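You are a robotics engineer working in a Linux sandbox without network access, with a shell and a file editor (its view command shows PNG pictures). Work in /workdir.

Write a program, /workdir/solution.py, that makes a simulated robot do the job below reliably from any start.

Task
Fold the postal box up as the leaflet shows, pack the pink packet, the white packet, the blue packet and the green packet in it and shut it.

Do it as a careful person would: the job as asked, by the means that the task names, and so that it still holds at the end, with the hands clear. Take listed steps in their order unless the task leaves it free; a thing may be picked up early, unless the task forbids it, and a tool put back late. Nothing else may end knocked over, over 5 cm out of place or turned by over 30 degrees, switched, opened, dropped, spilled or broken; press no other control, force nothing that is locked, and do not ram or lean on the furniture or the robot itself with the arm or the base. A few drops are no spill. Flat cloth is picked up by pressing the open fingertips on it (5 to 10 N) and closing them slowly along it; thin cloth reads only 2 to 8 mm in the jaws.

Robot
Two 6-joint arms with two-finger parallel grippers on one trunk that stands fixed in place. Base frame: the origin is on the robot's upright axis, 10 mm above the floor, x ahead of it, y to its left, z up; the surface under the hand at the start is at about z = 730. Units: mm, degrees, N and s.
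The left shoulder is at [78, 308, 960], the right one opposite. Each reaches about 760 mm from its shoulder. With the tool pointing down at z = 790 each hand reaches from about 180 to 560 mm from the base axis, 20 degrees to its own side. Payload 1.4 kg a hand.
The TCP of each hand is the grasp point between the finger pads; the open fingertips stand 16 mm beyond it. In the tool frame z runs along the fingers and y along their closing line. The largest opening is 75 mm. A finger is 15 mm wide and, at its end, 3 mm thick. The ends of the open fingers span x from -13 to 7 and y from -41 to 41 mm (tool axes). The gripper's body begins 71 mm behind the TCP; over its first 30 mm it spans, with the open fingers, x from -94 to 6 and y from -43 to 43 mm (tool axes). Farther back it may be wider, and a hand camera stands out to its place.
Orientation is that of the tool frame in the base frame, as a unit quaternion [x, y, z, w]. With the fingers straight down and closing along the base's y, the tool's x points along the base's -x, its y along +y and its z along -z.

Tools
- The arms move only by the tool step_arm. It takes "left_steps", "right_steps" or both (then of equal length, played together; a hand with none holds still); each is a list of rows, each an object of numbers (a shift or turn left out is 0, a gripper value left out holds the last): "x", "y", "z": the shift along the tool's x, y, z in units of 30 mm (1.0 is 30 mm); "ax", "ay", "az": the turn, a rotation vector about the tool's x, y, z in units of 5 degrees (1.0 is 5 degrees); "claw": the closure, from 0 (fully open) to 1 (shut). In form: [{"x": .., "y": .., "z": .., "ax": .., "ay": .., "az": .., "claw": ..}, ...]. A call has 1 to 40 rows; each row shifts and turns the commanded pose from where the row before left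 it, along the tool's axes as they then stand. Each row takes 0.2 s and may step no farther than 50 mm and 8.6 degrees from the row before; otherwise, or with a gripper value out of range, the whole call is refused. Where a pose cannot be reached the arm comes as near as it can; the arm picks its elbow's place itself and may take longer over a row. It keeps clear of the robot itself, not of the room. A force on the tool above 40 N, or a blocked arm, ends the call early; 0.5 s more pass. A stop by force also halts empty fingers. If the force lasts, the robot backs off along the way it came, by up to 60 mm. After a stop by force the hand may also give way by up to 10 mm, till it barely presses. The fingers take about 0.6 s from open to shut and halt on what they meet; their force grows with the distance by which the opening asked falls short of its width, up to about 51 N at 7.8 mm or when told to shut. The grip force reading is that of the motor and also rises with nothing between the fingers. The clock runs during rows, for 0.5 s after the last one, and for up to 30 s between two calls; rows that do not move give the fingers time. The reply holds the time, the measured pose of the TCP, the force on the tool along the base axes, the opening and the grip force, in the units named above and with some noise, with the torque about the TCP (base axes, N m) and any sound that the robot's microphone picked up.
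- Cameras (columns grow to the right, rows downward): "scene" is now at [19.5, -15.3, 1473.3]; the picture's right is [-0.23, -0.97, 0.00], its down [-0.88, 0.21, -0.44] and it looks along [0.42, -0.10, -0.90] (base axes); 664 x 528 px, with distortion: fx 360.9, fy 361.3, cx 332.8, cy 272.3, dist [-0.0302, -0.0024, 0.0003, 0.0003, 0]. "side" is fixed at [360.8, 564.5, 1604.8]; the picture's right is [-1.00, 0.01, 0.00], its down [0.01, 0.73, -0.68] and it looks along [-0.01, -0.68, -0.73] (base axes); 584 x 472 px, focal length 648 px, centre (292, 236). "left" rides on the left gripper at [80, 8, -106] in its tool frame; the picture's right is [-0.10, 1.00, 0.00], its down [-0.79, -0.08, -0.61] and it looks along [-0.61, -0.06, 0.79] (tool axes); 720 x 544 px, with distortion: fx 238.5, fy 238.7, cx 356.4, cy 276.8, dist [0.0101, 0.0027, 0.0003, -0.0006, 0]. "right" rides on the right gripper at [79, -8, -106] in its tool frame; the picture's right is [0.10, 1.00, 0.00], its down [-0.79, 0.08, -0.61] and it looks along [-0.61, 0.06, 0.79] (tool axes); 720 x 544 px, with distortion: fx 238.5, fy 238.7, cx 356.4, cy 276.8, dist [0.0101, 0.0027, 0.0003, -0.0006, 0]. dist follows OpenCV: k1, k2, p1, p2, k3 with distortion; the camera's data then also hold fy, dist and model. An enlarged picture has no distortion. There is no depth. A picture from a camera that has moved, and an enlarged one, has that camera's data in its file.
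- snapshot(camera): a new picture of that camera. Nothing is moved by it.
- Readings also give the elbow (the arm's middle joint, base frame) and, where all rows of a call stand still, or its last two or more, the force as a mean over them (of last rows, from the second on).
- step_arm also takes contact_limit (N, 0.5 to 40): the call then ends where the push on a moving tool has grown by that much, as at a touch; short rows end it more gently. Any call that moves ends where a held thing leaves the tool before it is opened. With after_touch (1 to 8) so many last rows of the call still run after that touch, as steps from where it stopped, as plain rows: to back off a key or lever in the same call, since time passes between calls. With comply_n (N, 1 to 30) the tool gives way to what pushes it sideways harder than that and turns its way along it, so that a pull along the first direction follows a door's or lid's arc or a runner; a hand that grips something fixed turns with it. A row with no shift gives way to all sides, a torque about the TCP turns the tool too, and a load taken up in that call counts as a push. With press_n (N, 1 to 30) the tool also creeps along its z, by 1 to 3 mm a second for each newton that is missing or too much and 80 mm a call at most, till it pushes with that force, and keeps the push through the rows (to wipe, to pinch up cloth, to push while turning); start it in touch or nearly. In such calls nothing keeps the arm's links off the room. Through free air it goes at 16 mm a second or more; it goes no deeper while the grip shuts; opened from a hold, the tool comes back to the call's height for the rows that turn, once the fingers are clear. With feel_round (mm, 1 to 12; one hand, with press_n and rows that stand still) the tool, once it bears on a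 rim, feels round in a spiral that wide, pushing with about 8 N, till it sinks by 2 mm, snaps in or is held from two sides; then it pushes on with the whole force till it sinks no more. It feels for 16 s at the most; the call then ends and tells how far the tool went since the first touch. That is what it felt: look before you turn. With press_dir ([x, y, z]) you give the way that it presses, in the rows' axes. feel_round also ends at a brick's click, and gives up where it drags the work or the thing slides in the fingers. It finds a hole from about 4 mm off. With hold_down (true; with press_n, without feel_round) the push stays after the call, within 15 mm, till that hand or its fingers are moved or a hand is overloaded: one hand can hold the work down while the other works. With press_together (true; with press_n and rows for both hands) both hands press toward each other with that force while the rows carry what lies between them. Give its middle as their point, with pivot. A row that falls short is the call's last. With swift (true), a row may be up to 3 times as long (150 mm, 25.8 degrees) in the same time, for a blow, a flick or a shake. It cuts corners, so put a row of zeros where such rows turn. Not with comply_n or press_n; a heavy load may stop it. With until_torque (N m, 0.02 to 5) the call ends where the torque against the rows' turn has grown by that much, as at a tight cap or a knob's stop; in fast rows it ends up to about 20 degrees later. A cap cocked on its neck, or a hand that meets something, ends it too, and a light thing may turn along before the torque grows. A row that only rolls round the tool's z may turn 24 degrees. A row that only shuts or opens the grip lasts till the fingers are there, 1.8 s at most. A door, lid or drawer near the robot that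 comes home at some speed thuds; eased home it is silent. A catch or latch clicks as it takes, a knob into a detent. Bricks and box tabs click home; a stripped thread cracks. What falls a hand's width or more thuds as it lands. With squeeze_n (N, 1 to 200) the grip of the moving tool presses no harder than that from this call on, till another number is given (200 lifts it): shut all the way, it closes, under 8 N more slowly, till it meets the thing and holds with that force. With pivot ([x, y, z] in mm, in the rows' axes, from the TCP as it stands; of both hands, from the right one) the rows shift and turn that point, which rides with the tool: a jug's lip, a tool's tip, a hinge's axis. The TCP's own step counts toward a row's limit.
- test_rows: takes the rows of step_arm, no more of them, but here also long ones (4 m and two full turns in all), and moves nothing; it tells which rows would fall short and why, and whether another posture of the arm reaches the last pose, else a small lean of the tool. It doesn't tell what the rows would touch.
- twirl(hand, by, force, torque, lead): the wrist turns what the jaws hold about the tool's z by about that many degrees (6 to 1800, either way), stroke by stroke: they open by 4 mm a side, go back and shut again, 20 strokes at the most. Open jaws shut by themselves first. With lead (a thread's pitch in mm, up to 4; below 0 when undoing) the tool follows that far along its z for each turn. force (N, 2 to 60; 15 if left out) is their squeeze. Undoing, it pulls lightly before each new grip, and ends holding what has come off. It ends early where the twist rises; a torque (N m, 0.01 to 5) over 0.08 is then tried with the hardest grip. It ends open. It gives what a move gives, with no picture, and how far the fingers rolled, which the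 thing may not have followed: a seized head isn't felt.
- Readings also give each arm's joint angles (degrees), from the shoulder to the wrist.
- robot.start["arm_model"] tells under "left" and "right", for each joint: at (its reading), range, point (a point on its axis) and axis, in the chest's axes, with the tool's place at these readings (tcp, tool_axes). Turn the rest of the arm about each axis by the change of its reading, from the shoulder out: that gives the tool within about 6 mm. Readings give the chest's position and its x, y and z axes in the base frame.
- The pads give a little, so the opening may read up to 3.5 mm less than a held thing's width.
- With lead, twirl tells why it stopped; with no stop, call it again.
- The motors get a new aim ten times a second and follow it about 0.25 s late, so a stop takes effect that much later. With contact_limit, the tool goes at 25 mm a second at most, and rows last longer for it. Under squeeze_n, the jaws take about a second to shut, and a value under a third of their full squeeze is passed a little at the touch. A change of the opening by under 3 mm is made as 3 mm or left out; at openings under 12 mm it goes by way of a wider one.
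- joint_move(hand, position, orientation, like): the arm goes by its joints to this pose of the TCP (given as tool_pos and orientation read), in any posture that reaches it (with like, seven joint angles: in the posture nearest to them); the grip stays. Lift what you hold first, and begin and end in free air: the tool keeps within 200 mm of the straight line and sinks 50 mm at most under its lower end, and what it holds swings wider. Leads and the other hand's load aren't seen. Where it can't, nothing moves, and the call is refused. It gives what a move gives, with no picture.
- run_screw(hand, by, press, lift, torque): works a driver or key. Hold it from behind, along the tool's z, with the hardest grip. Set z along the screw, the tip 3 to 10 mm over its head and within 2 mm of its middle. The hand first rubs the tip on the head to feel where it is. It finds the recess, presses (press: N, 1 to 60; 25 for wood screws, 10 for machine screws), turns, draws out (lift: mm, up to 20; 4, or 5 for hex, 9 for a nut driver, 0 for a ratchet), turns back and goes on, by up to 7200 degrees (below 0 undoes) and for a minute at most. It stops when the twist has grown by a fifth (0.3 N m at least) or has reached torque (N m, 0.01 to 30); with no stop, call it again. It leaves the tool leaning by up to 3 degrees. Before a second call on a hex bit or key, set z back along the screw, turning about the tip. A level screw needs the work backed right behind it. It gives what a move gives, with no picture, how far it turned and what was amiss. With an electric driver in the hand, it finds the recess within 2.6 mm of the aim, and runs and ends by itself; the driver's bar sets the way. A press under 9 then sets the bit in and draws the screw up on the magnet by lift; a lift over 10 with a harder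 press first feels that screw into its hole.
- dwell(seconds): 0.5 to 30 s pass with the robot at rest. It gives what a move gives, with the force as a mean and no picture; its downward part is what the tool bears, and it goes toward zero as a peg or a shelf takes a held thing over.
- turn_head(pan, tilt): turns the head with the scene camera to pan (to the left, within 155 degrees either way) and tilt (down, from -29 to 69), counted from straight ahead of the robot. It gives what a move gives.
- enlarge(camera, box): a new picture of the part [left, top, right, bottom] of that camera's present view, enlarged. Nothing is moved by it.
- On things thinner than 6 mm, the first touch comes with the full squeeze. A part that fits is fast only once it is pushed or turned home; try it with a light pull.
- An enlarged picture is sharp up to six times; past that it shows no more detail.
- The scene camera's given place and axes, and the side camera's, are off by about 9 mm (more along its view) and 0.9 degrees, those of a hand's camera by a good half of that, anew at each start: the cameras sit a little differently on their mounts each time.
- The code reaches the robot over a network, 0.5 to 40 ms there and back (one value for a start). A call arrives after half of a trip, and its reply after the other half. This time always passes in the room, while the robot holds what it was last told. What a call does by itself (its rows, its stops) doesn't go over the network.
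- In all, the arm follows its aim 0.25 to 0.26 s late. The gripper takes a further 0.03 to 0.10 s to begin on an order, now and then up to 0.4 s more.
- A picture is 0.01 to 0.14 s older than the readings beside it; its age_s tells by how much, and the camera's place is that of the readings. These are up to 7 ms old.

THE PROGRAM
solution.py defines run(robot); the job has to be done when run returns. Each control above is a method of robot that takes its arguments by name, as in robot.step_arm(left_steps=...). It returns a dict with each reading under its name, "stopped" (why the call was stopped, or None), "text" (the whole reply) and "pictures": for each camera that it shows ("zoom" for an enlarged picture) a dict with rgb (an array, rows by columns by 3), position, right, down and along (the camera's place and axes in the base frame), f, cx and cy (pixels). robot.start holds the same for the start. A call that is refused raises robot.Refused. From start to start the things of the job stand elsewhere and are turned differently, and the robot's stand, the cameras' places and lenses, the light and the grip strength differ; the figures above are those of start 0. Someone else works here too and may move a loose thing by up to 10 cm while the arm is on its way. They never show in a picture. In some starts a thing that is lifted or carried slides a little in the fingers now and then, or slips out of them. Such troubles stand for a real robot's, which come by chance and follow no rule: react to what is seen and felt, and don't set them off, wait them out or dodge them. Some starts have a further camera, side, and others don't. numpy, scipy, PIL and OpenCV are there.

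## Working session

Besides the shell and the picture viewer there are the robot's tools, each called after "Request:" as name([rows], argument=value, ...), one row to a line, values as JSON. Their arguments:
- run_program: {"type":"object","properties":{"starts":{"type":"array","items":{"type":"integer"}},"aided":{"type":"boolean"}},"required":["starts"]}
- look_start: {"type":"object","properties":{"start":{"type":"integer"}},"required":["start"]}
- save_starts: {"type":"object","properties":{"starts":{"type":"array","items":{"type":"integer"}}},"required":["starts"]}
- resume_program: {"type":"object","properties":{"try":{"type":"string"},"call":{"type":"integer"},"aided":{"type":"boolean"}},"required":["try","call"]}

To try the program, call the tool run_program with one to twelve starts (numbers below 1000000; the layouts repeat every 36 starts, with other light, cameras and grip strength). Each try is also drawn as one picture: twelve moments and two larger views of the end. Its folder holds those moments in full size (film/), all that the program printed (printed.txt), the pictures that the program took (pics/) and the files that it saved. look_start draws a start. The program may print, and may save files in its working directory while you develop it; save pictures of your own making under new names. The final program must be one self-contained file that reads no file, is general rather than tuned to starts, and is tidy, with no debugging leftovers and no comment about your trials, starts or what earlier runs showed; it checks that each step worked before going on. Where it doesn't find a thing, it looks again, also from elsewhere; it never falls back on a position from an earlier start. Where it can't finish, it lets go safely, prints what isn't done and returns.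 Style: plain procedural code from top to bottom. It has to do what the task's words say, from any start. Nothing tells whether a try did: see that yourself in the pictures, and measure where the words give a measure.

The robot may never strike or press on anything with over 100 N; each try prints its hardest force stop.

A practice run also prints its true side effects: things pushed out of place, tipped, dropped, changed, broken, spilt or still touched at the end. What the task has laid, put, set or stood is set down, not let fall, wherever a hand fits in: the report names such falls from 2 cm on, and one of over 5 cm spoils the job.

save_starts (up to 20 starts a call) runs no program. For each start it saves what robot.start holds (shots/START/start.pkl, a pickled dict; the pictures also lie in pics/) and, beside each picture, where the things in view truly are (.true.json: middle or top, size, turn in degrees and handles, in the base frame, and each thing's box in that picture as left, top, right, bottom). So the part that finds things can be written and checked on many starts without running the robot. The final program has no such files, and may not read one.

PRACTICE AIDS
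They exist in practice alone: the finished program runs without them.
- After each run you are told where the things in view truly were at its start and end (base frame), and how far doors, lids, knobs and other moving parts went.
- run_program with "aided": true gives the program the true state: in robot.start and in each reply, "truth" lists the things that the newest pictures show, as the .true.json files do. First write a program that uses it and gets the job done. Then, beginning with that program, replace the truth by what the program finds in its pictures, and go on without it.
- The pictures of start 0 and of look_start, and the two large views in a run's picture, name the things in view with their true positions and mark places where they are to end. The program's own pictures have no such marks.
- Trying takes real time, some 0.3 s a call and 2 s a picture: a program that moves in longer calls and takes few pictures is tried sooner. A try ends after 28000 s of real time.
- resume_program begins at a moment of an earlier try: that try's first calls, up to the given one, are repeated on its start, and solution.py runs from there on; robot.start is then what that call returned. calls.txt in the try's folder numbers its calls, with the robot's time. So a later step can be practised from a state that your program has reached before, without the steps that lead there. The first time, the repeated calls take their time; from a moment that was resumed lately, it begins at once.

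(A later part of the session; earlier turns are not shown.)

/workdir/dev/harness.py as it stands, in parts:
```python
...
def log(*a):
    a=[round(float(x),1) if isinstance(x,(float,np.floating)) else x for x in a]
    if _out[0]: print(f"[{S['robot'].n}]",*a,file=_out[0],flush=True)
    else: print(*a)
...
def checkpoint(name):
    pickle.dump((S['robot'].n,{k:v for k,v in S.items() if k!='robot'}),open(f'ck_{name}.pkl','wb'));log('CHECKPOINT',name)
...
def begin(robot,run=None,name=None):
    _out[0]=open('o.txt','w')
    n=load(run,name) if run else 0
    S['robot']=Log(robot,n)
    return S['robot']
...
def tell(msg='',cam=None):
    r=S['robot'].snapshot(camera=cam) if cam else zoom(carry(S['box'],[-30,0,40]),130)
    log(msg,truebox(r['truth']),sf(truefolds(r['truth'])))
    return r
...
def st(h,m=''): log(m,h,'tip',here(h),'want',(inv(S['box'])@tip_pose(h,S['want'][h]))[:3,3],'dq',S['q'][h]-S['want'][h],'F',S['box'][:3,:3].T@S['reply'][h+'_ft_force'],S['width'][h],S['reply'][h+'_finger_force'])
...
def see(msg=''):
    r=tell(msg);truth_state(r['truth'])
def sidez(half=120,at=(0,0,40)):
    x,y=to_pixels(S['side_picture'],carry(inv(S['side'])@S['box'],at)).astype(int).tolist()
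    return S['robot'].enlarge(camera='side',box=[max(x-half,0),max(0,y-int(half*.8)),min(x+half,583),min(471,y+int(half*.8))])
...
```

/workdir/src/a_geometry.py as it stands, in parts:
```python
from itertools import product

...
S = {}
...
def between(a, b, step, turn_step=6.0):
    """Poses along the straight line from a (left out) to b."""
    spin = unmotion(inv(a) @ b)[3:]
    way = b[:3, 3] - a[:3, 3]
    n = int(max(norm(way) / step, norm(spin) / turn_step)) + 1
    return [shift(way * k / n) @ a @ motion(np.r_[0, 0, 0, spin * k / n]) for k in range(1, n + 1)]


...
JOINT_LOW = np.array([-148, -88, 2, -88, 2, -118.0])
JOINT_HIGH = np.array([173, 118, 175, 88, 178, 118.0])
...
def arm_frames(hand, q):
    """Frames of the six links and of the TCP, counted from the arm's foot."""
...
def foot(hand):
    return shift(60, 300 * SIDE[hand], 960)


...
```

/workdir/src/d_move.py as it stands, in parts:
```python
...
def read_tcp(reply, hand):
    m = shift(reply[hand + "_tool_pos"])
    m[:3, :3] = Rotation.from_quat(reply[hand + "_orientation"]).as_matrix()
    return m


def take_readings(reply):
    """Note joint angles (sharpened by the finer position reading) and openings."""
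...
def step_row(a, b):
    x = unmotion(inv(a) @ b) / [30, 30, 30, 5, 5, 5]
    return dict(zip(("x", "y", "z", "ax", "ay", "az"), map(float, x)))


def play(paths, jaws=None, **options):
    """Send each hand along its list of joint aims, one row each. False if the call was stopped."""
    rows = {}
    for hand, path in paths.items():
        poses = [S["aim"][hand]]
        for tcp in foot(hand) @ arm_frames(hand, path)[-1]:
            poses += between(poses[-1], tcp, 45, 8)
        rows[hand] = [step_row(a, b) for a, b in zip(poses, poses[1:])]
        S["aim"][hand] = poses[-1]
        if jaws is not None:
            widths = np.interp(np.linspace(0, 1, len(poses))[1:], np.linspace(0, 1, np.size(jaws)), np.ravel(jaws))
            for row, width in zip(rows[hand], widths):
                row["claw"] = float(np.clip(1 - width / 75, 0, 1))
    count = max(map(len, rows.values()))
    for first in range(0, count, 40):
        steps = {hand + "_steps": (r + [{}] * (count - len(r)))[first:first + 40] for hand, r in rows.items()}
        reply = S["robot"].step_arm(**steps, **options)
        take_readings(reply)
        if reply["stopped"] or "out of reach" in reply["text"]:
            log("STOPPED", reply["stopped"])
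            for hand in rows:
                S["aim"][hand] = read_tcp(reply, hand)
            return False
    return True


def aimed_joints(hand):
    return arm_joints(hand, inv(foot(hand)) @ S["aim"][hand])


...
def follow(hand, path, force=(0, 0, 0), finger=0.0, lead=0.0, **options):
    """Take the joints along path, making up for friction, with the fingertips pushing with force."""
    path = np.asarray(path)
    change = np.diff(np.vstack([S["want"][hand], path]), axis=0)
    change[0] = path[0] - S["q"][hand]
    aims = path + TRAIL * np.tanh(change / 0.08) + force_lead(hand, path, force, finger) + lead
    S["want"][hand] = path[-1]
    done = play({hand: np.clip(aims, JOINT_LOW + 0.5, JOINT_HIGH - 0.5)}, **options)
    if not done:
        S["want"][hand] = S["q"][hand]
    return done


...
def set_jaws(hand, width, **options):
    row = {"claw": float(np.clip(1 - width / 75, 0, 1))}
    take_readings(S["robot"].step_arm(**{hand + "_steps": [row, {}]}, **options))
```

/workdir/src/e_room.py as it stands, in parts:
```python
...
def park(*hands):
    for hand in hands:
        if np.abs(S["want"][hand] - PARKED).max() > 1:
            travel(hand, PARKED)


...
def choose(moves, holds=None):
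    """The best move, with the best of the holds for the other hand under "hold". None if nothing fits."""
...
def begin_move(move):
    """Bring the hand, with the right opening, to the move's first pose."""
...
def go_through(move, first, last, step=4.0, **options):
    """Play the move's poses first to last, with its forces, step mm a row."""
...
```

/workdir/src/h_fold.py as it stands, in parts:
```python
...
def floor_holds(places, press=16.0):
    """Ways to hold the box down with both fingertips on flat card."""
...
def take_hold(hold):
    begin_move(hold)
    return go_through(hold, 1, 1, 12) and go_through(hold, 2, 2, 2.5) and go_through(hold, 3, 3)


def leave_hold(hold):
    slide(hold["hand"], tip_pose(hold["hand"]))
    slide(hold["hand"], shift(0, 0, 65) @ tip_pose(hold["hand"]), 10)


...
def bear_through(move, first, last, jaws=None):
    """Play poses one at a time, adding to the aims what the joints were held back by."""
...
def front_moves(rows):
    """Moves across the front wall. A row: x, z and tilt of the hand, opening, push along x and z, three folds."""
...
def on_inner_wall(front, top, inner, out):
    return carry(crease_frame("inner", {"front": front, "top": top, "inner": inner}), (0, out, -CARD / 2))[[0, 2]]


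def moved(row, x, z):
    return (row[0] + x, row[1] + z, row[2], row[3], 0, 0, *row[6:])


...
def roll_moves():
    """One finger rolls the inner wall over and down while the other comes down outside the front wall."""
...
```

```bash
cd /workdir && cat src/h_fold.py; cat dev/harness.py; cat solution.py; cat dev/o; cat dev/mont.py
```

```text
# ---------------------------------------------------------------- folding

def pointing(heading, lean=0.0):
    """Fingers down, camera toward heading, leaning by lean within the fingers' own plane (positive:
    the camera rises). The lower corner of the fingertips lies at the origin."""
    return turn(2, heading) @ turn(1, -lean) @ turn(0, 180) @ shift(np.interp(lean, (-4, 4), (-6, 4)), 0, 0)


def floor_holds(places, press=16.0):
    """Ways to hold the box down with both fingertips on flat card."""
    holds = []
    for hand, (x, y), heading, lean in product(SIDE, places, range(0, 360, 30), (-25, 5, 22, 40)):
        tip = shift(x, y, CARD) @ pointing(heading, lean)
        holds.append(make_move(hand, [shift(0, 0, 65) @ tip, shift(0, 0, 8) @ tip, tip, tip], 60,
                               ("table", "floor", "back", "lid"), abs(lean) / 8,
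                               [(0, 0, 0)] * 3 + [(0, 0, -press)]))
    return holds


def take_hold(hold):
    begin_move(hold)
    return go_through(hold, 1, 1, 12) and go_through(hold, 2, 2, 2.5) and go_through(hold, 3, 3)


def leave_hold(hold):
    slide(hold["hand"], tip_pose(hold["hand"]))
    slide(hold["hand"], shift(0, 0, 65) @ tip_pose(hold["hand"]), 10)


def pinch_moves(name, length, start, end, places):
    """One fingertip bears on the floor while the other takes the panel's edge up, from start to end degrees."""
    crease = crease_frame(name, {name: 0})
    angles = np.radians(np.linspace(start, end, 7))
    inside = 71 - length
    edge = (length - 1.5j) * np.exp(1j * angles) + inside - 1.5j
    first_roll = np.clip(start - 55, -2, 30)
    height = (edge[0] * np.exp(-1j * np.radians(first_roll))).imag
    rolls = np.minimum(np.degrees(np.angle(edge) - np.arcsin(height / np.abs(edge))), 36)
    widths = np.r_[75, 75, 75, 75, (edge * np.exp(-1j * np.radians(rolls))).real]
    spans = shift(0, -inside, 1.5) @ turn(0, np.r_[[first_roll] * 4, rolls]) @ shift(np.outer(widths / 2, (0, 1, 0)))
    spans = np.concatenate([spans, [spans[-1], shift(0, 0, 25) @ spans[-1] @ shift(0, 0, 50)]])
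    spans[:2] = shift([(0, 0, 60), (0, 0, 8)]) @ spans[:2]
    push = crease[:3, :3] @ ((0, -5, -20) if start < 8 else (0, -3, -17))
    forces = [(0, 0, 0)] * 3 + [push * (0, 0, 1)] + [push] * 7 + [(0, 0, 0)] * 2
    return [make_move(hand, crease @ shift(along, 0, 0) @ spans @ pointing(heading, lean), np.r_[widths, widths[-1], 75],
                      ("table", PANELS[name][0], name, "front"), abs(lean) / 4 + abs(along) / 15, forces,
                      finger=0.9 if heading == 0 else -0.9,
                      folds={name: np.r_[[start] * 4, np.degrees(angles), end, end - 25]})
            for hand, along, heading, lean in product(SIDE, places, (0, 180), (-30, -18, -6, 6, 18, 30))]


def pinch_up(name, length, end, places):
    """Fold a panel that lies on the table up toward end degrees."""
    start = S["folds"][name]
    move = choose(pinch_moves(name, length, start, end, places))
    if move is None:
        return False
    hand = move["hand"]
    log("pinch", name, hand, move["score"], move["path"][3])
    park(OTHER[hand])
    begin_move(move)
    if go_through(move, 1, 1, 12) and go_through(move, 2, 2, 2.5) and go_through(move, 3, 3):
        st(hand, "press")
        shut = move["widths"][10] - (8 if end < 80 else 0)
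        go_through(move, 4, 4, jaws=shut, squeeze_n=12 if start < 8 else 9)
        take_readings(S["robot"].dwell(seconds=0.5))
        st(hand, "shut")
        go_through(move, 5, 10, 2.5, jaws=shut)
        take_readings(S["robot"].dwell(seconds=S.get("dwell", 0.5)))
        st(hand, "up"); tell("up", hand)
    slide(hand, tip_pose(hand), jaws=75)
    slide(hand, S["box"] @ move["tips"][12], 10, squeeze_n=200)
    return True


def list_finger_edges():
    """Points along the four long edges of the shut fingers."""
    depth = np.r_[0:30:1.5, 30:71:4]
    half = np.interp(depth, (0, 28, 70), (2, 6, 24))
    back = np.interp(depth, (0, 48, 60, 68), (-5, -48, -65, -92))
    return np.vstack([np.c_[x + 0 * depth, y, -depth] for x in (7, back) for y in (half, -half)])


FINGER_EDGES = list_finger_edges()
LIES = np.array([turn(2, toward) @ turn(1, tilt) @ turn(2, spin - toward) @ turn(0, 180)
                 for tilt, every in ((0, 360), (18, 60), (35, 30), (50, 30), (65, 30))
                 for toward in range(0, 360, every) for spin in range(0, 360, 30)])


def crease_moment(name, degrees):
    """Rough moment (N mm) with which a crease resists being bent on to that angle."""
    length = np.ptp(carry(inv(CREASES[name]), np.c_[PANELS[name][3], np.zeros(len(PANELS[name][3]))])[:, 0])
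    rest = S["folds"][name]
    return 1.14 * length * np.clip((degrees - rest) / (19 + 0.52 * rest), 0, 1)


def push_moves(name, folds, pushes, spots, shares=(0,), touch=()):
    """Push on a panel's outer face with the shut fingertips while the folds go through the given angles.
    A spot is counted along and out from the crease; the hand turns by a share of what the panel turns."""
    frames = crease_frame(name, folds)
    count = len(frames)
    corners = carry(inv(CREASES[name]), np.c_[PANELS[name][3], np.zeros(len(PANELS[name][3]))])
    low, high = corners.min(0), corners.max(0)
    forces = np.vstack([np.zeros((2, 3)), np.reshape(pushes, (-1, 1)) * frames[:, :3, 2], np.zeros((2, 3))])
    padded = {key: np.r_[angles[0], angles[0], angles, angles[-1], angles[-1]] for key, angles in folds.items()}
    moves = []
    for share, (along, out) in product(shares, spots):
        spins = [motion(np.r_[0, 0, 0, share * unmotion(frame @ inv(frames[count // 2]))[3:]]) for frame in frames]
        lies = np.array(spins) @ LIES[:, None]
        lies = lies[lies[:, :, 2, 2].max(1) < 0]
        x, y, z = np.moveaxis(np.swapaxes(frames[:, :3, :3], 1, 2) @ lies[..., :3, :3] @ FINGER_EDGES.T, -2, 0)
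        over = (x + along > low[0]) & (x + along < high[0]) & (y + out > low[1]) & (y + out < high[1])
        off = np.where(over, z, 0).max(-1)
        tips = shift((frames @ (along, out, -CARD / 2, 1))[:, :3] - off[..., None] * frames[:, :3, 2]) @ lies
        backward = unit(-frames[0, :3, 2] * (1, 1, frames[0, 2, 2] < 0) - 0.5 * tips[:, 0, :3, 2] * (1, 1, 0))
        before = shift((12 + 14 * max(frames[0, 2, 2], 0)) * backward) @ tips[:, 0]
        after = shift(-15 * frames[-1, :3, 2]) @ tips[:, -1] @ shift(0, 0, -10)
        tips = np.concatenate([np.stack([shift(0, 0, 25) @ before @ shift(0, 0, -25), before], 1), tips,
                               np.stack([after, shift(0, 0, 30) @ after @ shift(0, 0, -25)], 1)], 1)
        sunk = np.maximum(1.5 - (tips[..., 2, :3] @ FINGER_EDGES.T).min(-1) - tips[..., 2, 3], 0)
        tips[..., 2, 3] += sunk
        across = norm(np.cross(tips[..., :3, 2], forces), axis=-1).max(1)
        costs = 1.5 * off.max(1) + 2 * across + 3 * sunk.max(1) + abs(along - spots[0][0]) / 15
        moves += [make_move(hand, tip, 0, ("table", name, *touch), cost, forces, folds=padded)
                  for tip, cost, worst in zip(tips, costs, off.max(1)) if worst < 18 for hand in SIDE]
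    return moves


def bear_through(move, first, last, jaws=None):
    """Play poses one at a time, adding to the aims what the joints were held back by."""
    hand, hold = move["hand"], move.get("hold")
    lead, braced = np.zeros(6), np.zeros(3)
    for i in list(range(first, last + 1)) + [last]:
        brace = -0.6 * move["forces"][i] * (1, 1, 0)
        if hold and norm(brace - braced) > 1.5:
            braced = brace
            follow(hold["hand"], [S["want"][hold["hand"]]], S["box"][:3, :3] @ (hold["forces"][-1] + brace))
        path = tip_joints(hand, S["box"] @ move["tips"][i:i + 1])
        if not follow(hand, path, S["box"][:3, :3] @ move["forces"][i], lead=lead, jaws=move["widths"][i] if jaws is None else jaws):
            return False
        lead = np.clip(lead + 0.8 * (S["want"][hand] - S["q"][hand]), -MOST_LEAD, MOST_LEAD)
        trace(move, i)
    return True


def push(moves, holds):
    move = choose(moves, holds)
    if move is None:
        return False
    hand, hold = move["hand"], move.get("hold")
    log("push", hand, move["score"], move["cost"], move["path"][2], move["path"][-3], move["tips"][2][:3, 2], move["tips"][2][:3, 0])
    park(*SIDE)
    if hold:
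        take_hold(hold)
    begin_move(move)
    last = len(move["tips"]) - 3
    if go_through(move, 1, 1, 10):
        bear_through(move, 2, last)
    tell("pushed")
    go_through(move, last + 1, last + 2, 6)
    if hold:
        leave_hold(hold)
    return True


FRONT = ("table", "front", "top", "inner", "left front ear", "right front ear")


def front_moves(rows):
    """Moves across the front wall. A row: x, z and tilt of the hand, opening, push along x and z, three folds."""
    x, z, tilt, width, fx, fz, front, top, inner = np.array(rows, float).T
    spans = shift(np.c_[x, 0 * x, z]) @ turn(1, tilt)
    return [make_move(hand, shift(0, along, 0) @ spans @ pointing(heading, lean), width, FRONT,
                      abs(lean) / 3 + abs(along) / 5, np.c_[fx, 0 * x, fz],
                      folds={"front": front, "top": top, "inner": inner})
            for hand, along, heading, lean in product(SIDE, (0, -22, 22), (90, -90), (-25, -12, 0, 12, 25))]


def on_inner_wall(front, top, inner, out):
    return carry(crease_frame("inner", {"front": front, "top": top, "inner": inner}), (0, out, -CARD / 2))[[0, 2]]


def moved(row, x, z):
    return (row[0] + x, row[1] + z, row[2], row[3], 0, 0, *row[6:])


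def stand_moves():
    """Push the inner wall up by its edge while the front wall stays down."""
    rows = []
    now = [S["folds"][name] for name in ("front", "top", "inner")]
    steps = (3, 17, 8, 5), (5, 26, 13, 5.5), (5, 38, 16, 5), (4, 52, 16, 4), (2, 68, 14, 3.5), (0, 84, 14, 3.5)
    for *folds, push in [(*now, 0)] + [step for step in steps if sum(step[:3]) > min(sum(now) + 6, 90)]:
        x, z = on_inner_wall(*folds, 46.2)
        rows.append((x + 2, max(z - 9, 1), 0, 0, -push, 0, *folds))
    return front_moves([moved(rows[0], 12, 50), moved(rows[0], 9, 3), *rows, moved(rows[-1], 22, 0), moved(rows[-1], 40, 45)])


def raise_moves():
    """Grip the standing inner wall and draw the front wall up by it."""
    now = [S["folds"][name] for name in ("front", "top", "inner")]
    edge, root = on_inner_wall(*now, 46.2), on_inner_wall(*now, -5)
    rows = [((edge[0] + root[0]) / 2, z, 0, 64, 0, 0, *now) for z in (edge[1] + 35, root[1] + 20)]
    for front in np.linspace(now[0], 84, 8):
        top, a = 90 - 0.85 * front, np.radians(front)
        pull = 5 * (front > now[0])
        rows.append((*on_inner_wall(front, top, 0, 14) - (1.5, 0), -0.15 * front, 3,
                     -pull * np.sin(a), pull * np.cos(a), front, top, 0))
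    return front_moves(rows + [(120, 60, 0, 3, 0, 0, 55, 30, 5), (120, 115, 0, 45, 0, 0, 50, 40, 4)])


def raise_front(move):
    hand = move["hand"]
    begin_move(move)
    if go_through(move, 1, 1, 6) and go_through(move, 2, 2, 2):
        set_jaws(hand, 0)
        st(hand)
        bear_through(move, 3, 9, jaws=0)
        go_through(move, 10, 10, jaws=0)
    set_jaws(hand, 45)
    go_through(move, 11, 11, 8)


def roll_moves():
    """One finger rolls the inner wall over and down while the other comes down outside the front wall."""
    now = np.array([S["folds"][name] for name in ("front", "top", "inner")])
    steps = [(*now + k / 4 * (np.maximum(now, (74, 68, 10)) - now), 22, 10 + 12 * k, 25, 1.3 * k) for k in range(5)]
    steps += [(82, 72, 11, 23, 58, 25, 6), (88, 74, 12, 29, 52, 25, 6), (90, 84, 8, 36, 46, 22, 6),
              (90, 90, 28, 41, 45, 12, 5), (90, 90, 50, 35, 29, 5, 3), (90, 90, 90, 30, 8, 0, 0)]
    rows = []
    for front, top, inner, out, width, tilt, push in steps:
        a, b = np.radians([front, tilt])
        x, z = on_inner_wall(front, top, inner, out) + (width / 2 + 1) * np.array([np.cos(b), -np.sin(b)])
        rows.append((x, z, tilt, width, -push * max(np.cos(a), 0.3), -push * np.sin(a), front, top, inner))
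    rows = [moved(rows[0], 30, 45), moved(rows[0], 12, 3)] + rows
    return front_moves(rows + [(88, 20, 0, 32, 0, 0, 90, 90, 90), (88, 110, 0, 32, 0, 0, 90, 90, 90)])


def roll_front(move):
    hand, level = move["hand"], len(move["tips"]) - 6
    begin_move(move)
    if go_through(move, 1, 1, 10) and bear_through(move, 2, level):
        for press in (8, 10, 12, 14, 7, 12, 14, 16, 7, 14, 18):
            follow(hand, [S["want"][hand]], S["box"][:3, :3] @ (-3, 0, -press))
            take_readings(S["robot"].dwell(seconds=2))
            trace(move, level)
            if tip_pose(hand)[2, 3] < move["tips"][level][2, 3] - 8:
                for i in (1, 2, 3):
                    go_through(move, level + i, level + i)
                    trace(move, level + i)
                set_jaws(hand, 0)
                st(hand);tell()
                break
    set_jaws(hand, max(S["width"][hand], 32))
    go_through(move, level + 5, level + 5, 8)
# dev harness: loads src/*.py into one namespace, logs calls, checkpoints state
import glob,pickle,os,sys,time,copy
import numpy as np
np.set_printoptions(precision=1,suppress=True,linewidth=200)
for _f in sorted(glob.glob('/workdir/src/[a-z]_*.py')): exec(compile(open(_f).read(),_f,'exec'))
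_out=[None]
def log(*a):
    a=[round(float(x),1) if isinstance(x,(float,np.floating)) else x for x in a]
    if _out[0]: print(f"[{S['robot'].n}]",*a,file=_out[0],flush=True)
    else: print(*a)
class Log:
    def __init__(s,robot,n=0):
        s.r=robot;s.start=robot.start;s.Refused=robot.Refused;s.n=n;s.truth=robot.start.get('truth')
        s.f=open('log.pkl','wb');pickle.dump((n,'start',{},robot.start),s.f)
    def __getattr__(s,n):
        def f(**k):
            s.n+=1
            r=getattr(s.r,n)(**k);pickle.dump((s.n,n,k,r),s.f);s.f.flush();s.truth=r.get('truth')
            for l in r['text'].split('\n'):
                if 'sound' in l or 'click' in l or 'heard' in l or 'short' in l: log('TEXT',l)
            return r
        return f
def readlog(p):
    out=[]
    with open(rundir(p)+'/log.pkl','rb') as f:
        while True:
            try: out.append(pickle.load(f))
            except EOFError: return out
def rundir(p): return glob.glob(f'/workdir/runs/{int(p):03d}_*')[0]
def checkpoint(name):
    pickle.dump((S['robot'].n,{k:v for k,v in S.items() if k!='robot'}),open(f'ck_{name}.pkl','wb'));log('CHECKPOINT',name)
def load(run,name):
    n,st=pickle.load(open(f'{rundir(run)}/ck_{name}.pkl','rb'));S.update(st);S['trace']=0;return n
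def begin(robot,run=None,name=None):
    _out[0]=open('o.txt','w')
    n=load(run,name) if run else 0
    S['robot']=Log(robot,n)
    return S['robot']
NAMES={'front wall':'front','wall top':'top','inner wall':'inner','back wall':'back','lid flap':'flap','left lid wing':'left wing','right lid wing':'right wing'}
def truefolds(things):
    return {NAMES.get(t['name'][11:],t['name'][11:]):t['now'] for t in things if 'now' in t and t['name'].startswith('postal box')}
def truebox(things):
    t=[t for t in things if t['name']=='postal box']
    return (t[0]['centre'],t[0]['yaw']-90,t[0]['tilt']) if t else None
def zoom(at,half=110):
    pic=S['scene_picture'];x,y=to_pixels(pic,carry(inv(S['scene']),at)).astype(int).tolist()
    return S['robot'].enlarge(camera='scene',box=[x-half,y-int(half*.79),x+half,y+int(half*.79)])
def tell(msg='',cam=None):
    r=S['robot'].snapshot(camera=cam) if cam else zoom(carry(S['box'],[-30,0,40]),130)
    log(msg,truebox(r['truth']),sf(truefolds(r['truth'])))
    return r
DOWN=turn(1,180)
def ori(heading,lean,side=0,roll=0):
    # box frame; fingers lean toward heading by lean; roll 0: camera side faces heading
    return turn(2,heading)@turn(1,-lean)@turn(0,side)@turn(0,180)@turn(2,roll)
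def at(p,R): return S['box']@shift(np.array(p,float))@R
def here(h): return (inv(S['box'])@tip_pose(h))[:3,3]
def jm(h,q):
    if np.shape(q)==(4,4): q=tip_joints(h,q)
    assert joint_room(q)>-8,q
    a=S['want'][h];n=int(np.abs(q-a).max()/6)+1
    follow(h,np.linspace(a,q,n+1)[1:])
def st(h,m=''): log(m,h,'tip',here(h),'want',(inv(S['box'])@tip_pose(h,S['want'][h]))[:3,3],'dq',S['q'][h]-S['want'][h],'F',S['box'][:3,:3].T@S['reply'][h+'_ft_force'],S['width'][h],S['reply'][h+'_finger_force'])
PARK=np.array([-45,10,80,80,90,0.])
def bf(*f): return S['box'][:3,:3]@f
def sync(r):
    c,yaw,_=truebox(r['truth']);S['box']=flat_pose(c[0],c[1],yaw)
def truth_state(things):
    S.setdefault('folds',{n:0. for n in CREASES});S.setdefault('packets',{});S.setdefault('obstacles',[])
    S['folds'].update(truefolds(things))
    if truebox(things): c,yaw,_=truebox(things);S['box']=flat_pose(c[0],c[1],yaw)
    for t in things:
        if t['name']=='packet':
            n=min(PACKETS,key=lambda n:norm(np.sort(PACKETS[n])-np.sort(t['size'])));S['packets'][n]=flat_pose(*t['centre'][:2],t['yaw'])
def true_leaflet(t):
    F=flat_pose(*t['centre'][:2],t['yaw'])
    if F[:2,1]@F[:2,3]<0: F=F@turn(2,180)
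    return [(F@shift(0,-96,0)@turn(0,60)@shift(0,152,-60),(210,152,60))]
def see(msg=''):
    r=tell(msg);truth_state(r['truth'])
def sidez(half=120,at=(0,0,40)):
    x,y=to_pixels(S['side_picture'],carry(inv(S['side'])@S['box'],at)).astype(int).tolist()
    return S['robot'].enlarge(camera='side',box=[max(x-half,0),max(0,y-int(half*.8)),min(x+half,583),min(471,y+int(half*.8))])
def felt(h):
    q=S['q'][h];J=np.array([force_lead(h,q[None],f)[0] for f in np.eye(3)]).T
    w=1/np.array([.3,.8,.7,.5,.5,.5])
    return S['box'][:3,:3].T@np.linalg.lstsq(J*w[:,None],(aimed_joints(h)-q)*w,rcond=None)[0]
def trace(move,i):
    if S.get('trace'):
        h=move['hand'];t=S['robot'].truth or [];f=truefolds(t);b=truebox(t)
        R=lambda v:' '.join(f'{x:.0f}' for x in v)
        log(i,' '.join(f"{short(k)} {v[i]:.0f}/{f.get(k,np.nan):.0f}" for k,v in move['folds'].items()),' '.join(f'{short(k)} {f.get(k,np.nan):.0f}' for k in S.get('watch',())),'| err',R(here(h)-move['tips'][i][:3,3]),'| F',R(felt(h)),'| box',R(flat_numbers(inv(S['box'])@flat_pose(*b[0][:2],b[1]))) if b else '',b and b[2])
def short(k): return ''.join(w[0] for w in k.split()).upper() if ' ' in k else k
def sf(f): return ' '.join(f'{short(k)} {f[k]:.0f}' for k in CREASES if abs(f.get(k,0))>.6)
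def seeall(msg=''):
    for p,h in (((100,0,30),70),((-100,0,30),70),((-250,0,30),70)):
        try: truth_state(sidez(h,p)['truth'])
        except Exception as e: pass
    log(msg,flat_numbers(S['box']),sf(S['folds']))
exec(open('/workdir/dev/harness.py').read())
def run(robot):
    robot=begin(robot,26,'lift');see()
    S['trace']=1
    holds=floor_holds([(x,y) for x in (-55,-30,0) for y in (-40,0,40)],20)
    push(stand_moves(),holds);see()
    move=choose(raise_moves(),holds)
    take_hold(move['hold']);raise_front(move);leave_hold(move['hold']);see();park(*SIDE)
    checkpoint('raised')
    if S['folds']['front']<30: return
    S['watch']=('left side','right side','left front ear','right front ear')
    move=choose(roll_moves(),holds)
    take_hold(move['hold']);roll_front(move);see();leave_hold(move['hold'])
    park('left','right');see();sidez(80,(100,0,30))
    checkpoint('front')
#!/bin/bash
d=$(ls -dv /workdir/runs/* | tail -1); echo $d; cat $d/o.txt
import sys,glob,cv2,numpy as np
run=sys.argv[1];pat=sys.argv[2] if len(sys.argv)>2 else '*';sel=sys.argv[3] if len(sys.argv)>3 else ':'
cols=int(sys.argv[4]) if len(sys.argv)>4 else 3;W=int(sys.argv[5]) if len(sys.argv)>5 else 500
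crop=eval(sys.argv[6]) if len(sys.argv)>6 else None
d=sorted(glob.glob('/workdir/runs/*'),key=lambda x:int(x.split('/')[-1].split('_')[0]))[-1] if run=='last' else glob.glob(f'/workdir/runs/{run}*')[0] if '_' in run else glob.glob(f'/workdir/runs/{int(run):03d}_*')[0]
f=sorted(sum([glob.glob(f'{d}/pics/*{p}.png')+glob.glob(f'{d}/*_{p}.jpg') for p in pat.split(',')],[]),key=lambda x:(int(x.split('/')[-1].split('_')[0]),x))
f=eval(f'f[{sel}]') if ':' in sel else [f[int(i)] for i in sel.split(',')]
ims=[]
for x in f:
    im=cv2.imread(x)
    if crop and not 'zoom' in x: im=im[crop[1]:crop[3],crop[0]:crop[2]]
    im=cv2.resize(im,(W,int(W*.79)),interpolation=cv2.INTER_AREA if im.shape[1]>W else cv2.INTER_CUBIC);im=(255*(im/255.)**.65).astype('u1')
    cv2.putText(im,x.split('/')[-1][:-4],(4,16),0,.5,(0,255,255),1);ims.append(im)
while len(ims)%cols: ims.append(ims[0]*0)
cv2.imwrite('/workdir/dev/a.png',np.vstack([np.hstack(ims[i:i+cols]) for i in range(0,len(ims),cols)]));print(d,len(f))
```

```bash
cd /workdir && dev/o; cat runs/012_start25/solution.py; ls runs/032_start25 runs/032_start25/film
```

```text
/workdir/runs/032_start25
[400]  ([385.0, 0.0, 736.0], 61.0, 0) 
[400] push left 59.4 0.0 [ 17.8  63.1  61.4  58.   88.9 -11.9] [24.4 57.  62.7 62.7 88.7 -5.3] [ 0. -0. -1.] [0. 1. 0.]
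[407] 2 front -0/-0 top 9/9 inner 2/2  | err 1 2 -1 | F -1 0 -2 | box 0 0 0 0
[409] 3 front 3/4 top 17/15 inner 8/7  | err -0 2 -0 | F -6 -1 3 | box 0 0 0 0
[410] 4 front 5/9 top 26/21 inner 13/11  | err -0 3 2 | F -5 -0 1 | box 0 0 0 0
[411] 5 front 5/10 top 38/27 inner 16/15  | err 4 2 0 | F -6 -1 1 | box 0 0 0 0
[412] 6 front 4/9 top 52/37 inner 16/17  | err 6 1 -0 | F -6 -2 0 | box 0 0 0 0
[413] 7 front 2/4 top 68/68 inner 14/17  | err -5 2 2 | F -5 -2 -1 | box 0 0 0 0
[414] 8 front 0/6 top 84/83 inner 14/15  | err -5 1 2 | F -4 -2 -2 | box 0 0 0 0
[415] 8 front 0/6 top 84/84 inner 14/14  | err -4 -0 0 | F -3 -1 -5 | box 0 0 0 0
[416] pushed ([385.0, 0.0, 736.0], 61.0, 0) front 6 top 84 inner 14 RS 79 RFE 81 RBE -4 LS 81 LFE 82 LBE 84
[420]  ([386.0, 0.0, 736.0], 61.0, 0) top 42 inner 5 RS 79 RFE 81 RBE -4 LS 81 LFE 82 LBE 84
[429]  left tip [141.   15.5  28. ] want [139.6  16.6  25. ] dq [ 0.1 -0.3 -0.4  0.6  0.4 -0.8] F [0.7 0.3 0.8] 2.3 54.0
[430] 3 front 12/14 top 80/68 inner 0/10  | err 0 -2 4 | F -1 0 5 | box -0 1 0 0
[431] 4 front 24/24 top 69/61 inner 0/8  | err -0 -2 2 | F -2 0 6 | box 0 0 0 0
[433] 5 front 36/31 top 59/58 inner 0/7  | err 1 -1 -2 | F -3 1 5 | box -0 1 0 0
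[434] 6 front 48/48 top 49/46 inner 0/4  | err -2 -1 1 | F -4 0 4 | box -0 1 0 0
[435] 7 front 60/56 top 39/41 inner 0/2  | err -0 -0 -0 | F -5 0 3 | box -0 1 0 0
[436] 8 front 72/69 top 29/32 inner 0/0  | err -1 0 0 | F -5 -0 1 | box -0 1 0 0
[437] 9 front 84/81 top 19/23 inner 0/-2  | err -1 1 0 | F -4 -2 -4 | box -0 1 0 0
[438] 9 front 84/81 top 19/23 inner 0/-2  | err -1 1 0 | F -3 -3 -6 | box -0 1 0 0
[444]  ([385.0, 0.0, 736.0], 61.0, 0) front 40 top 39 inner 4 RS 78 RFE 81 RBE -4 LS 80 LFE 83 LBE 84
[446] CHECKPOINT raised
[454] 2 front 40/41 top 39/40 inner 4/4 LS 80 RS 78 LFE 83 RFE 81 | err 0 1 -2 | F -1 -1 -0 | box 0 0 0 0
[455] 3 front 48/51 top 46/44 inner 5/4 LS 80 RS 78 LFE 83 RFE 81 | err 1 1 -1 | F -1 -0 -1 | box 0 0 0 0
[456] 4 front 57/61 top 53/53 inner 7/6 LS 80 RS 78 LFE 83 RFE 81 | err -1 2 -1 | F -2 -1 -1 | box 0 0 0 0
[457] 5 front 66/68 top 61/62 inner 8/7 LS 79 RS 77 LFE 84 RFE 83 | err -1 2 -1 | F -2 -1 -3 | box 0 0 0 0
[458] 6 front 74/74 top 68/67 inner 10/9 LS 79 RS 77 LFE 87 RFE 90 | err 0 2 -0 | F -2 -1 -6 | box 0 0 0 0
[459] 7 front 82/85 top 72/67 inner 11/9 LS 80 RS 78 LFE 101 RFE 104 | err -1 2 1 | F -3 -1 -6 | box 0 0 0 0
[460] 8 front 88/93 top 74/67 inner 12/10 LS 83 RS 82 LFE 112 RFE 116 | err 4 2 0 | F -3 -2 -8 | box 0 0 0 0
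[461] 9 front 90/92 top 84/69 inner 8/10 LS 84 RS 83 LFE 113 RFE 116 | err 12 2 6 | F -6 -3 -12 | box 0 0 0 0
[462] 9 front 90/92 top 84/69 inner 8/11 LS 84 RS 83 LFE 113 RFE 117 | err 10 2 5 | F -9 -4 -15 | box 0 0 0 0
[464] 9 front 90/92 top 84/72 inner 8/11 LS 85 RS 84 LFE 113 RFE 117 | err 11 3 4 | F -7 -2 -14 | box 0 0 0 0
[466] 9 front 90/92 top 84/74 inner 8/12 LS 86 RS 85 LFE 114 RFE 117 | err 11 3 3 | F -7 -2 -16 | box 0 0 0 0
[468] 9 front 90/92 top 84/76 inner 8/12 LS 87 RS 87 LFE 114 RFE 118 | err 12 4 1 | F -7 -1 -18 | box 0 0 0 0
[470] 9 front 90/92 top 84/78 inner 8/12 LS 88 RS 88 LFE 114 RFE 118 | err 12 3 0 | F -7 -1 -19 | box 0 0 0 0
[472] 9 front 90/91 top 84/79 inner 8/12 LS 88 RS 88 LFE 110 RFE 114 | err 2 3 0 | F -5 -1 -10 | box 0 0 0 0
[474] 9 front 90/91 top 84/80 inner 8/14 LS 89 RS 89 LFE 110 RFE 115 | err 2 3 -2 | F -4 -1 -13 | box 0 0 0 0
[476] 9 front 90/91 top 84/81 inner 8/14 LS 90 RS 90 LFE 110 RFE 115 | err 3 3 -3 | F -4 -0 -12 | box 0 0 0 0
[478] 9 front 90/91 top 84/82 inner 8/14 LS 90 RS 91 LFE 110 RFE 115 | err 3 3 -4 | F -3 -0 -14 | box 0 0 0 0
[480] 9 front 90/91 top 84/82 inner 8/12 LS 90 RS 90 LFE 104 RFE 112 | err -0 2 -2 | F -3 -1 -5 | box 0 0 0 0
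[482] 9 front 90/91 top 84/86 inner 8/13 LS 90 RS 92 LFE 102 RFE 111 | err 1 3 -6 | F -2 0 -11 | box 0 0 0 0
[484] 9 front 90/91 top 84/86 inner 8/14 LS 90 RS 92 LFE 102 RFE 110 | err 2 3 -6 | F -2 1 -12 | box 0 0 0 0
[486] STOPPED stopped in row 6 (left hand): the held thing left the tool; the commanded pose is now the measured one
[487]  ([385.0, 0.0, 736.0], 61.0, 0) front 86 top 76 inner 36 RS 89 RFE 95 RBE -3 LS 87 LFE 90 LBE 84
[492]  ([388.0, 5.0, 736.0], 61.0, 0) 
[493] CHECKPOINT front
exec(open('/workdir/dev/harness.py').read())
def run(robot):
    robot=begin(robot);r=robot.start
    S.update(q={},width={},aim={h:read_tcp(r,h) for h in SIDE},cal={h:CAL_MEAN.copy() for h in SIDE})
    take_readings(r);S['want']=dict(S['q'])
    S['mount']={h:inv(read_tcp(r,h))@stated_pose(r['pictures'][h]) for h in SIDE}
    c,yaw,_=truebox(r['truth']);S['table_z']=c[2]-1.5;S['box']=B=flat_pose(c[0],c[1],yaw)
    for h in SIDE: jm(h,PARK);set_jaws(h,0)
    robot.turn_head(pan=0,tilt=62)
    pic=S['scene_picture']=robot.snapshot(camera='scene')['pictures']['scene']
    view,tr=fit_rim(pic,inv(shift(0,0,-S['table_z'])@stated_pose(pic))@B);S['scene']=B@inv(view)
    pic=zoom(carry(B,[-80,0,0]),160)['pictures']['zoom']
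    view,tr=fit_rim(pic,view,(6,4,3));S['scene']=B@inv(view)
    pic=S['side_picture']=robot.snapshot(camera='side')['pictures']['side']
    view,tr=fit_rim(pic,inv(shift(0,0,-S['table_z'])@stated_pose(pic))@B);S['side']=B@inv(view)
    rng=np.random.default_rng(2);c=B[:3,3];S['sights']={}
    for h in SIDE:
        s=SIDE[h];sights=S['sights'][h]=[]
        while len(sights)<14:
            az=np.degrees(np.arctan2(c[1]-300*s,c[0]-60))
            R=turn(2,az)@turn(1,rng.uniform(-50,25))@turn(0,rng.uniform(-40,40))@turn(2,rng.uniform(-100,100))@DOWN
            d=carry(R,[-.3,0,.95])
            if d[2]>-.6: continue
            p=c+[rng.uniform(-120,120),rng.uniform(-150,150),0]-d*rng.uniform(180,280)-carry(R,[80,0,-122])
            q=tip_joints(h,shift(p)@R)
            if joint_room(q)<5 or p[2]<45 or p[0]<280 or true_frames(h,q)[3][0,3]<230: continue
            if tip_pose(h,np.linspace(aimed_joints(h),q,20))[:,2,3].min()<35: continue
            jm(h,q);take_readings(robot.dwell(seconds=.5))
            pic=robot.snapshot(camera=h)['pictures'][h]
            C=hand_camera(h,S['q'][h])
            view,tr=fit_rim(pic,inv(C)@B)
            sights.append((S['q'][h],pic,tr,B))
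            t=tip_pose(h)
            log(h,len(tr[0]),(B@inv(view)@inv(C)@t)[:3,3]-t[:3,3],round(fit_arm(h,sights),3)*100,S['q'][h]-q)
        log(S['cal'][h].round(2).tolist())
        jm(h,PARK)
    checkpoint('cal')
    # pictures of the hand
    h='right'
    def sz(at,half):
        x,y=to_pixels(S['side_picture'],carry(inv(S['side']),at)).astype(int).tolist()
        robot.enlarge(camera='side',box=[x-half,y-int(half*.8),x+half,y+int(half*.8)])
    for w in (0,75):
        set_jaws(h,w)
        for q in ([-20,15,100,35,90,0],[-20,15,100,35,90,90],[-20,15,100,35,90,-90],[-20,15,100,35,90,45],[-20,15,100,35,90,-45],[-40,25,90,65,90,0],[-40,25,90,65,90,90]):
            jm(h,np.array(q,float));take_readings(robot.dwell(seconds=.5))
            p=carry(tip_pose(h),[0,0,-80]);log(q,p)
            zoom(p,100);sz(p,110)
runs/032_start25:
calls.txt
ck_front.pkl
ck_raised.pkl
film
film.png
log.pkl
o.txt
pics
printed.txt
solution.py

runs/032_start25/film:
00_668s.png
01_668s.png
02_704s.png
03_704s.png
04_704s.png
05_742s.png
06_742s.png
07_781s.png
08_781s.png
09_781s.png
10_815s.png
11_815s.png
```

View /workdir/start0/pics/000_scene.png

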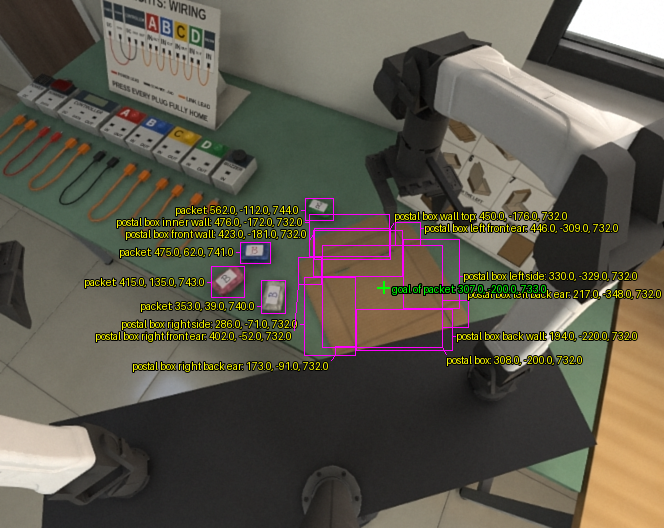

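View /workdir/dev/a.png

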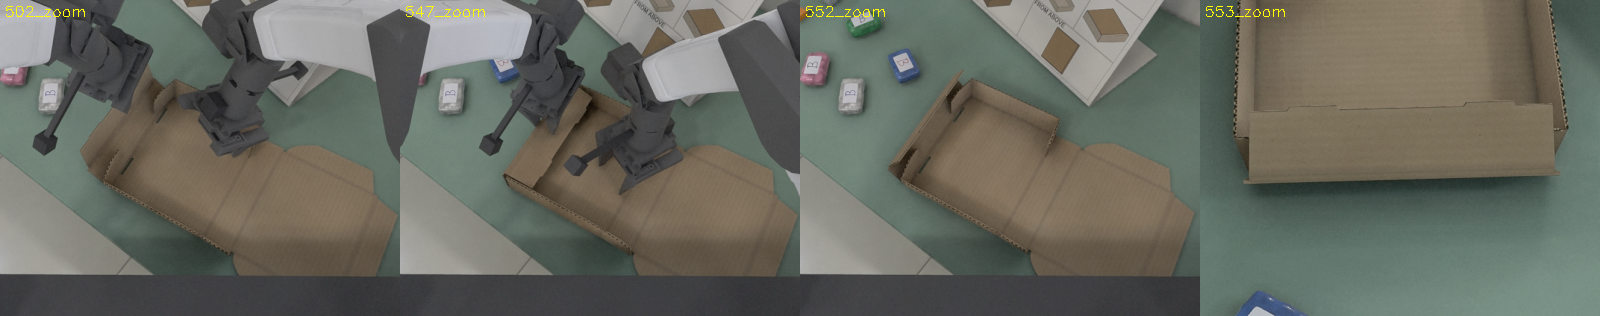

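```bash
cd /workdir && python3 - <<'E'
import re
p='src/d_move.py';s=open(p).read()
a=s.index('def play(');b=s.index('def aimed_joints')
s=s[:a]+'''def play(hand, path, jaws=None, carrying=False, **options):
    """Send a hand along a list of joint aims, one row each. False if it was stopped on the way."""
    poses = [S["aim"][hand]]
    for tcp in foot(hand) @ arm_frames(hand, path)[-1]:
        poses += between(poses[-1], tcp, 45, 8)
    grips = [{}] * len(poses)
    if jaws is not None:
        widths = np.interp(np.linspace(0, 1, len(poses)), np.linspace(0, 1, np.size(jaws)), np.ravel(jaws))
        grips = [{"claw": float(np.clip(1 - width / 75, 0, 1))} for width in widths]
    todo = list(zip(poses, grips))[1:]
    resumed = 0
    while todo:
        todo[:1] = [(pose, todo[0][1]) for pose in between(S["aim"][hand], todo[0][0], 46, 8.2)]
        part = todo[:40]
        starts = [S["aim"][hand]] + [pose for pose, _ in part]
        rows = [{**step_row(start, pose), **grip} for start, (pose, grip) in zip(starts, part)]
        reply = S["robot"].step_arm(**{hand + "_steps": rows}, **options)
        take_readings(reply)
        if not reply["stopped"] and "out of reach" not in reply["text"]:
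            S["aim"][hand], todo = part[-1][0], todo[40:]
            continue
        log("STOPPED", reply["stopped"])
        S["aim"][hand] = read_tcp(reply, hand)
        # Card that stops touching both fingers also ends a call; that is no reason to give up.
        left_at = re.search(r"row (\\d+).*left the tool", reply["stopped"] or "")
        resumed += 1
        if carrying or not left_at or resumed > 4:
            return False
        todo = todo[min(int(left_at.group(1)), len(part)) - 1:]
    return True


'''+s[b:]
s=s.replace("done = play({hand: np.clip(aims, JOINT_LOW + 0.5, JOINT_HIGH - 0.5)}, **options)","done = play(hand, np.clip(aims, JOINT_LOW + 0.5, JOINT_HIGH - 0.5), **options)")
open(p,'w').write(s)
p='src/a_geometry.py';s=open(p).read()
s=s.replace("from itertools import product","import re\nfrom itertools import product");open(p,'w').write(s)
p='src/h_fold.py';s=open(p).read()
a=s.index('def roll_moves')
s=s[:a]+'''def roll_moves():
    """One finger rolls the inner wall over and down while the other comes down outside the front wall."""
    now = np.array([S["folds"][name] for name in ("front", "top", "inner")])
    steps = [(*now + k / 4 * (np.maximum(now, (70, 70, 10)) - now), 35, 10 + 14 * k, 25, 1.2 * k) for k in range(5)]
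    steps += [(75, 79, 12, 35, 64, 25, 6), (79, 87, 14, 36, 60, 22, 7), (83, 90, 20, 37, 54, 18, 8),
              (86, 90, 32, 38, 48, 12, 7), (89, 90, 50, 36, 32, 5, 4), (90, 90, 90, 32, 8, 0, 0)]
    rows = []
    for front, top, inner, out, width, tilt, push in steps:
        a, b = np.radians([front + top + inner - 90, tilt])
        x, z = on_inner_wall(front, top, inner, out) + (width / 2 + 1) * np.array([np.cos(b), -np.sin(b)])
        rows.append((x, z, tilt, width, -push * max(np.cos(a), 0), -push * np.sin(a), front, top, inner))
    rows = [moved(rows[0], 30, 45), moved(rows[0], 12, 3)] + rows
    return front_moves(rows + [(88, 20, 0, 32, 0, 0, 90, 90, 90), (88, 110, 0, 32, 0, 0, 90, 90, 90)])


def roll_front(move):
    hand, last = move["hand"], len(move["tips"]) - 3
    begin_move(move)
    if go_through(move, 1, 1, 10) and bear_through(move, 2, last - 1):
        go_through(move, last, last)
        set_jaws(hand, 0)
        st(hand);tell()
    set_jaws(hand, max(S["width"][hand], 32))
    go_through(move, last + 2, last + 2, 8)
'''
open(p,'w').write(s)
E
cat > solution.py <<'E'
exec(open('/workdir/dev/harness.py').read())
def run(robot):
    robot=begin(robot,32,'raised');see()
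    S['trace']=1
    holds=floor_holds([(x,y) for x in (-55,-30,0) for y in (-40,0,40)],20)
    S['watch']=('left side','right side','left front ear','right front ear')
    move=choose(roll_moves(),holds)
    take_hold(move['hold']);roll_front(move);see();leave_hold(move['hold'])
    park('left','right');see();sidez(80,(100,0,30))
    checkpoint('front')
E
```

```text
(no output)
```

Request:
resume_program(try="032_start25", call=446, aided=true)

```text
start 25: the program ran to its end; ended at 785 s after 33 calls; force stops 0; side effects: none; picture: runs/033_start25/film.png
truly, at the start (base frame, mm): postal box middle [399.0, -1.0, 736.0], turned 151.0 degrees; packet middle [579.0, 335.0, 748.0], turned -2.0 degrees; postal box inside top [398.0, -2.0, 738.0], turned 151.0 degrees; packet middle [517.0, 255.0, 744.0], turned 3.0 degrees; packet middle [587.0, 162.0, 745.0], turned -153.0 degrees; packet middle [694.0, 255.0, 749.0], turned -61.0 degrees; postal box back wall middle [344.0, -103.0, 736.0], turned to -0.0 degrees (shut 90.0, open 0.0); postal box right back ear middle [229.0, -40.0, 736.0], turned to 0.0 degrees (shut 90.0, open 0.0); postal box lid middle [291.0, -200.0, 736.0], turned to 0.0 degrees (shut 90.0, open 0.0); postal box right side middle [284.0, 61.0, 736.0], turned to 0.0 degrees (shut 90.0, open 0.0); postal box right lid wing middle [183.0, -145.0, 736.0], turned to 0.0 degrees (shut 90.0, open 0.0); postal box left back ear middle [459.0, -164.0, 736.0], turned to 0.0 degrees (shut 90.0, open 0.0); postal box left side middle [514.0, -63.0, 736.0], turned to 0.0 degrees (shut 90.0, open 0.0); postal box right front ear middle [340.0, 165.0, 736.0], turned to -0.0 degrees (shut 90.0, open 0.0); postal box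 left lid wing middle [395.0, -260.0, 736.0], turned to 0.0 degrees (shut 90.0, open 0.0); postal box front wall middle [454.0, 101.0, 736.0], turned to -0.0 degrees (shut 90.0, open 0.0)
truly, at the end (base frame, mm): postal box middle [385.0, 0.0, 736.0], turned 151.0 degrees; packet middle [579.0, 335.0, 748.0], turned -2.0 degrees; postal box inside top [385.0, -1.0, 738.0], turned 151.0 degrees; packet middle [517.0, 255.0, 744.0], turned 3.0 degrees; packet middle [587.0, 162.0, 745.0], turned -153.0 degrees; packet middle [694.0, 255.0, 749.0], turned -61.0 degrees; plywood divider middle [93.0, -647.0, 793.0], turned -127.0 degrees; plywood divider middle [71.0, -677.0, 793.0], turned -127.0 degrees; postal box lid flap middle [223.0, -290.0, 736.0], turned to 0.0 degrees (shut 90.0, open 0.0); plywood divider middle [48.0, -708.0, 793.0], turned -127.0 degrees; postal box left lid wing middle [379.0, -259.0, 736.0], turned to 0.1 degrees (shut 90.0, open 0.0); plywood divider middle [25.0, -738.0, 793.0], turned -127.0 degrees; divider holder middle [48.0, -708.0, 747.0], turned -127.0 degrees; postal box lid middle [275.0, -197.0, 736.0], turned to -0.0 degrees (shut 90.0, open 0.0); plywood divider middle [3.0, -769.0, 793.0], turned -127.0 degrees
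truly, parts that move: postal box back wall turns from 90 (shut) to 0 (open) degrees: -0 at the start, -0 to 0.1 on the way, 0 at the end; postal box right back ear turns from 90 (shut) to 0 (open) degrees: 0 at the start, -3.5 to 0 on the way, -3.4 at the end; postal box lid turns from 90 (shut) to 0 (open) degrees: 0 at the start, 0 to 0 on the way, -0 at the end; postal box right side turns from 90 (shut) to 0 (open) degrees: 0 at the start, 0 to 92.2 on the way, 79.2 at the end; postal box right lid wing turns from 90 (shut) to 0 (open) degrees: 0 at the start, 0 to 0 on the way, 0 at the end; postal box left back ear turns from 90 (shut) to 0 (open) degrees: 0 at the start, 0 to 84.1 on the way, 84 at the end; postal box left side turns from 90 (shut) to 0 (open) degrees: 0 at the start, 0 to 91 on the way, 81.1 at the end; postal box right front ear turns from 90 (shut) to 0 (open) degrees: -0 at the start, -0 to 117.9 on the way, 81.2 at the end
```

```bash
cd /workdir && dev/o
```

```text
/workdir/runs/033_start25
[447]  ([385.0, 0.0, 736.0], 61.0, 0) 
[455] 2 front 40/41 top 39/41 inner 4/4 LS 80 RS 78 LFE 83 RFE 81 | err -1 1 -1 | F -0 -1 -1 | box 0 0 0 0
[456] 3 front 48/51 top 47/46 inner 5/5 LS 80 RS 78 LFE 83 RFE 81 | err -1 1 0 | F -1 -1 -1 | box 0 0 0 0
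[457] 4 front 55/60 top 54/55 inner 7/6 LS 80 RS 78 LFE 83 RFE 81 | err -5 2 -2 | F -1 -0 -1 | box 0 0 0 0
[459] 5 front 62/66 top 62/62 inner 8/8 LS 79 RS 77 LFE 84 RFE 83 | err -3 2 -1 | F -1 -0 -3 | box 0 0 0 0
[460] 6 front 70/71 top 70/70 inner 10/10 LS 79 RS 77 LFE 85 RFE 87 | err -1 3 -0 | F -1 -1 -5 | box 0 0 0 0
[461] 7 front 75/76 top 79/73 inner 12/12 LS 80 RS 79 LFE 94 RFE 97 | err 1 3 2 | F -1 -2 -9 | box 0 0 0 0
[463] 8 front 79/86 top 87/76 inner 14/13 LS 84 RS 84 LFE 109 RFE 113 | err -2 2 3 | F 1 -2 -9 | box 0 0 0 0
[464] 9 front 83/90 top 90/84 inner 20/14 LS 91 RS 92 LFE 113 RFE 118 | err -2 2 2 | F 1 -2 -12 | box 0 0 0 0
[465] 10 front 86/90 top 90/84 inner 32/15 LS 91 RS 92 LFE 112 RFE 117 | err -3 2 11 | F 1 -4 -15 | box 0 0 0 0
[466] 11 front 89/90 top 90/73 inner 50/30 LS 90 RS 92 LFE 110 RFE 116 | err -3 1 19 | F 2 -6 -21 | box 0 0 0 0
[467] 11 front 89/91 top 90/62 inner 50/46 LS 87 RS 92 LFE 100 RFE 115 | err -3 1 18 | F 2 -8 -28 | box 0 0 0 0
[469]  left tip [81.2 -4.  40.6] want [88.3 -5.8 18.7] dq [ 0.  -2.4 -1.1  3.8 -1.9  1. ] F [0.6 6.5 9.3] 22.2 51.6
[470]  ([385.0, 0.0, 736.0], 61.0, 0) front 91 top 6 inner 122 RS 92 RFE 100 RBE -3 LS 88 LFE 94 LBE 84
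[473]  ([385.0, 0.0, 736.0], 61.0, 0) front 51 top 32 inner 63 RS 79 RFE 81 RBE -3 LS 81 LFE 83 LBE 84
[478]  ([385.0, 0.0, 736.0], 61.0, 0) 
[479] CHECKPOINT front
```

```bash
cd /workdir && python3 dev/mont.py last zoom -3: 3 520
```

```text
/workdir/runs/033_start25 3
```

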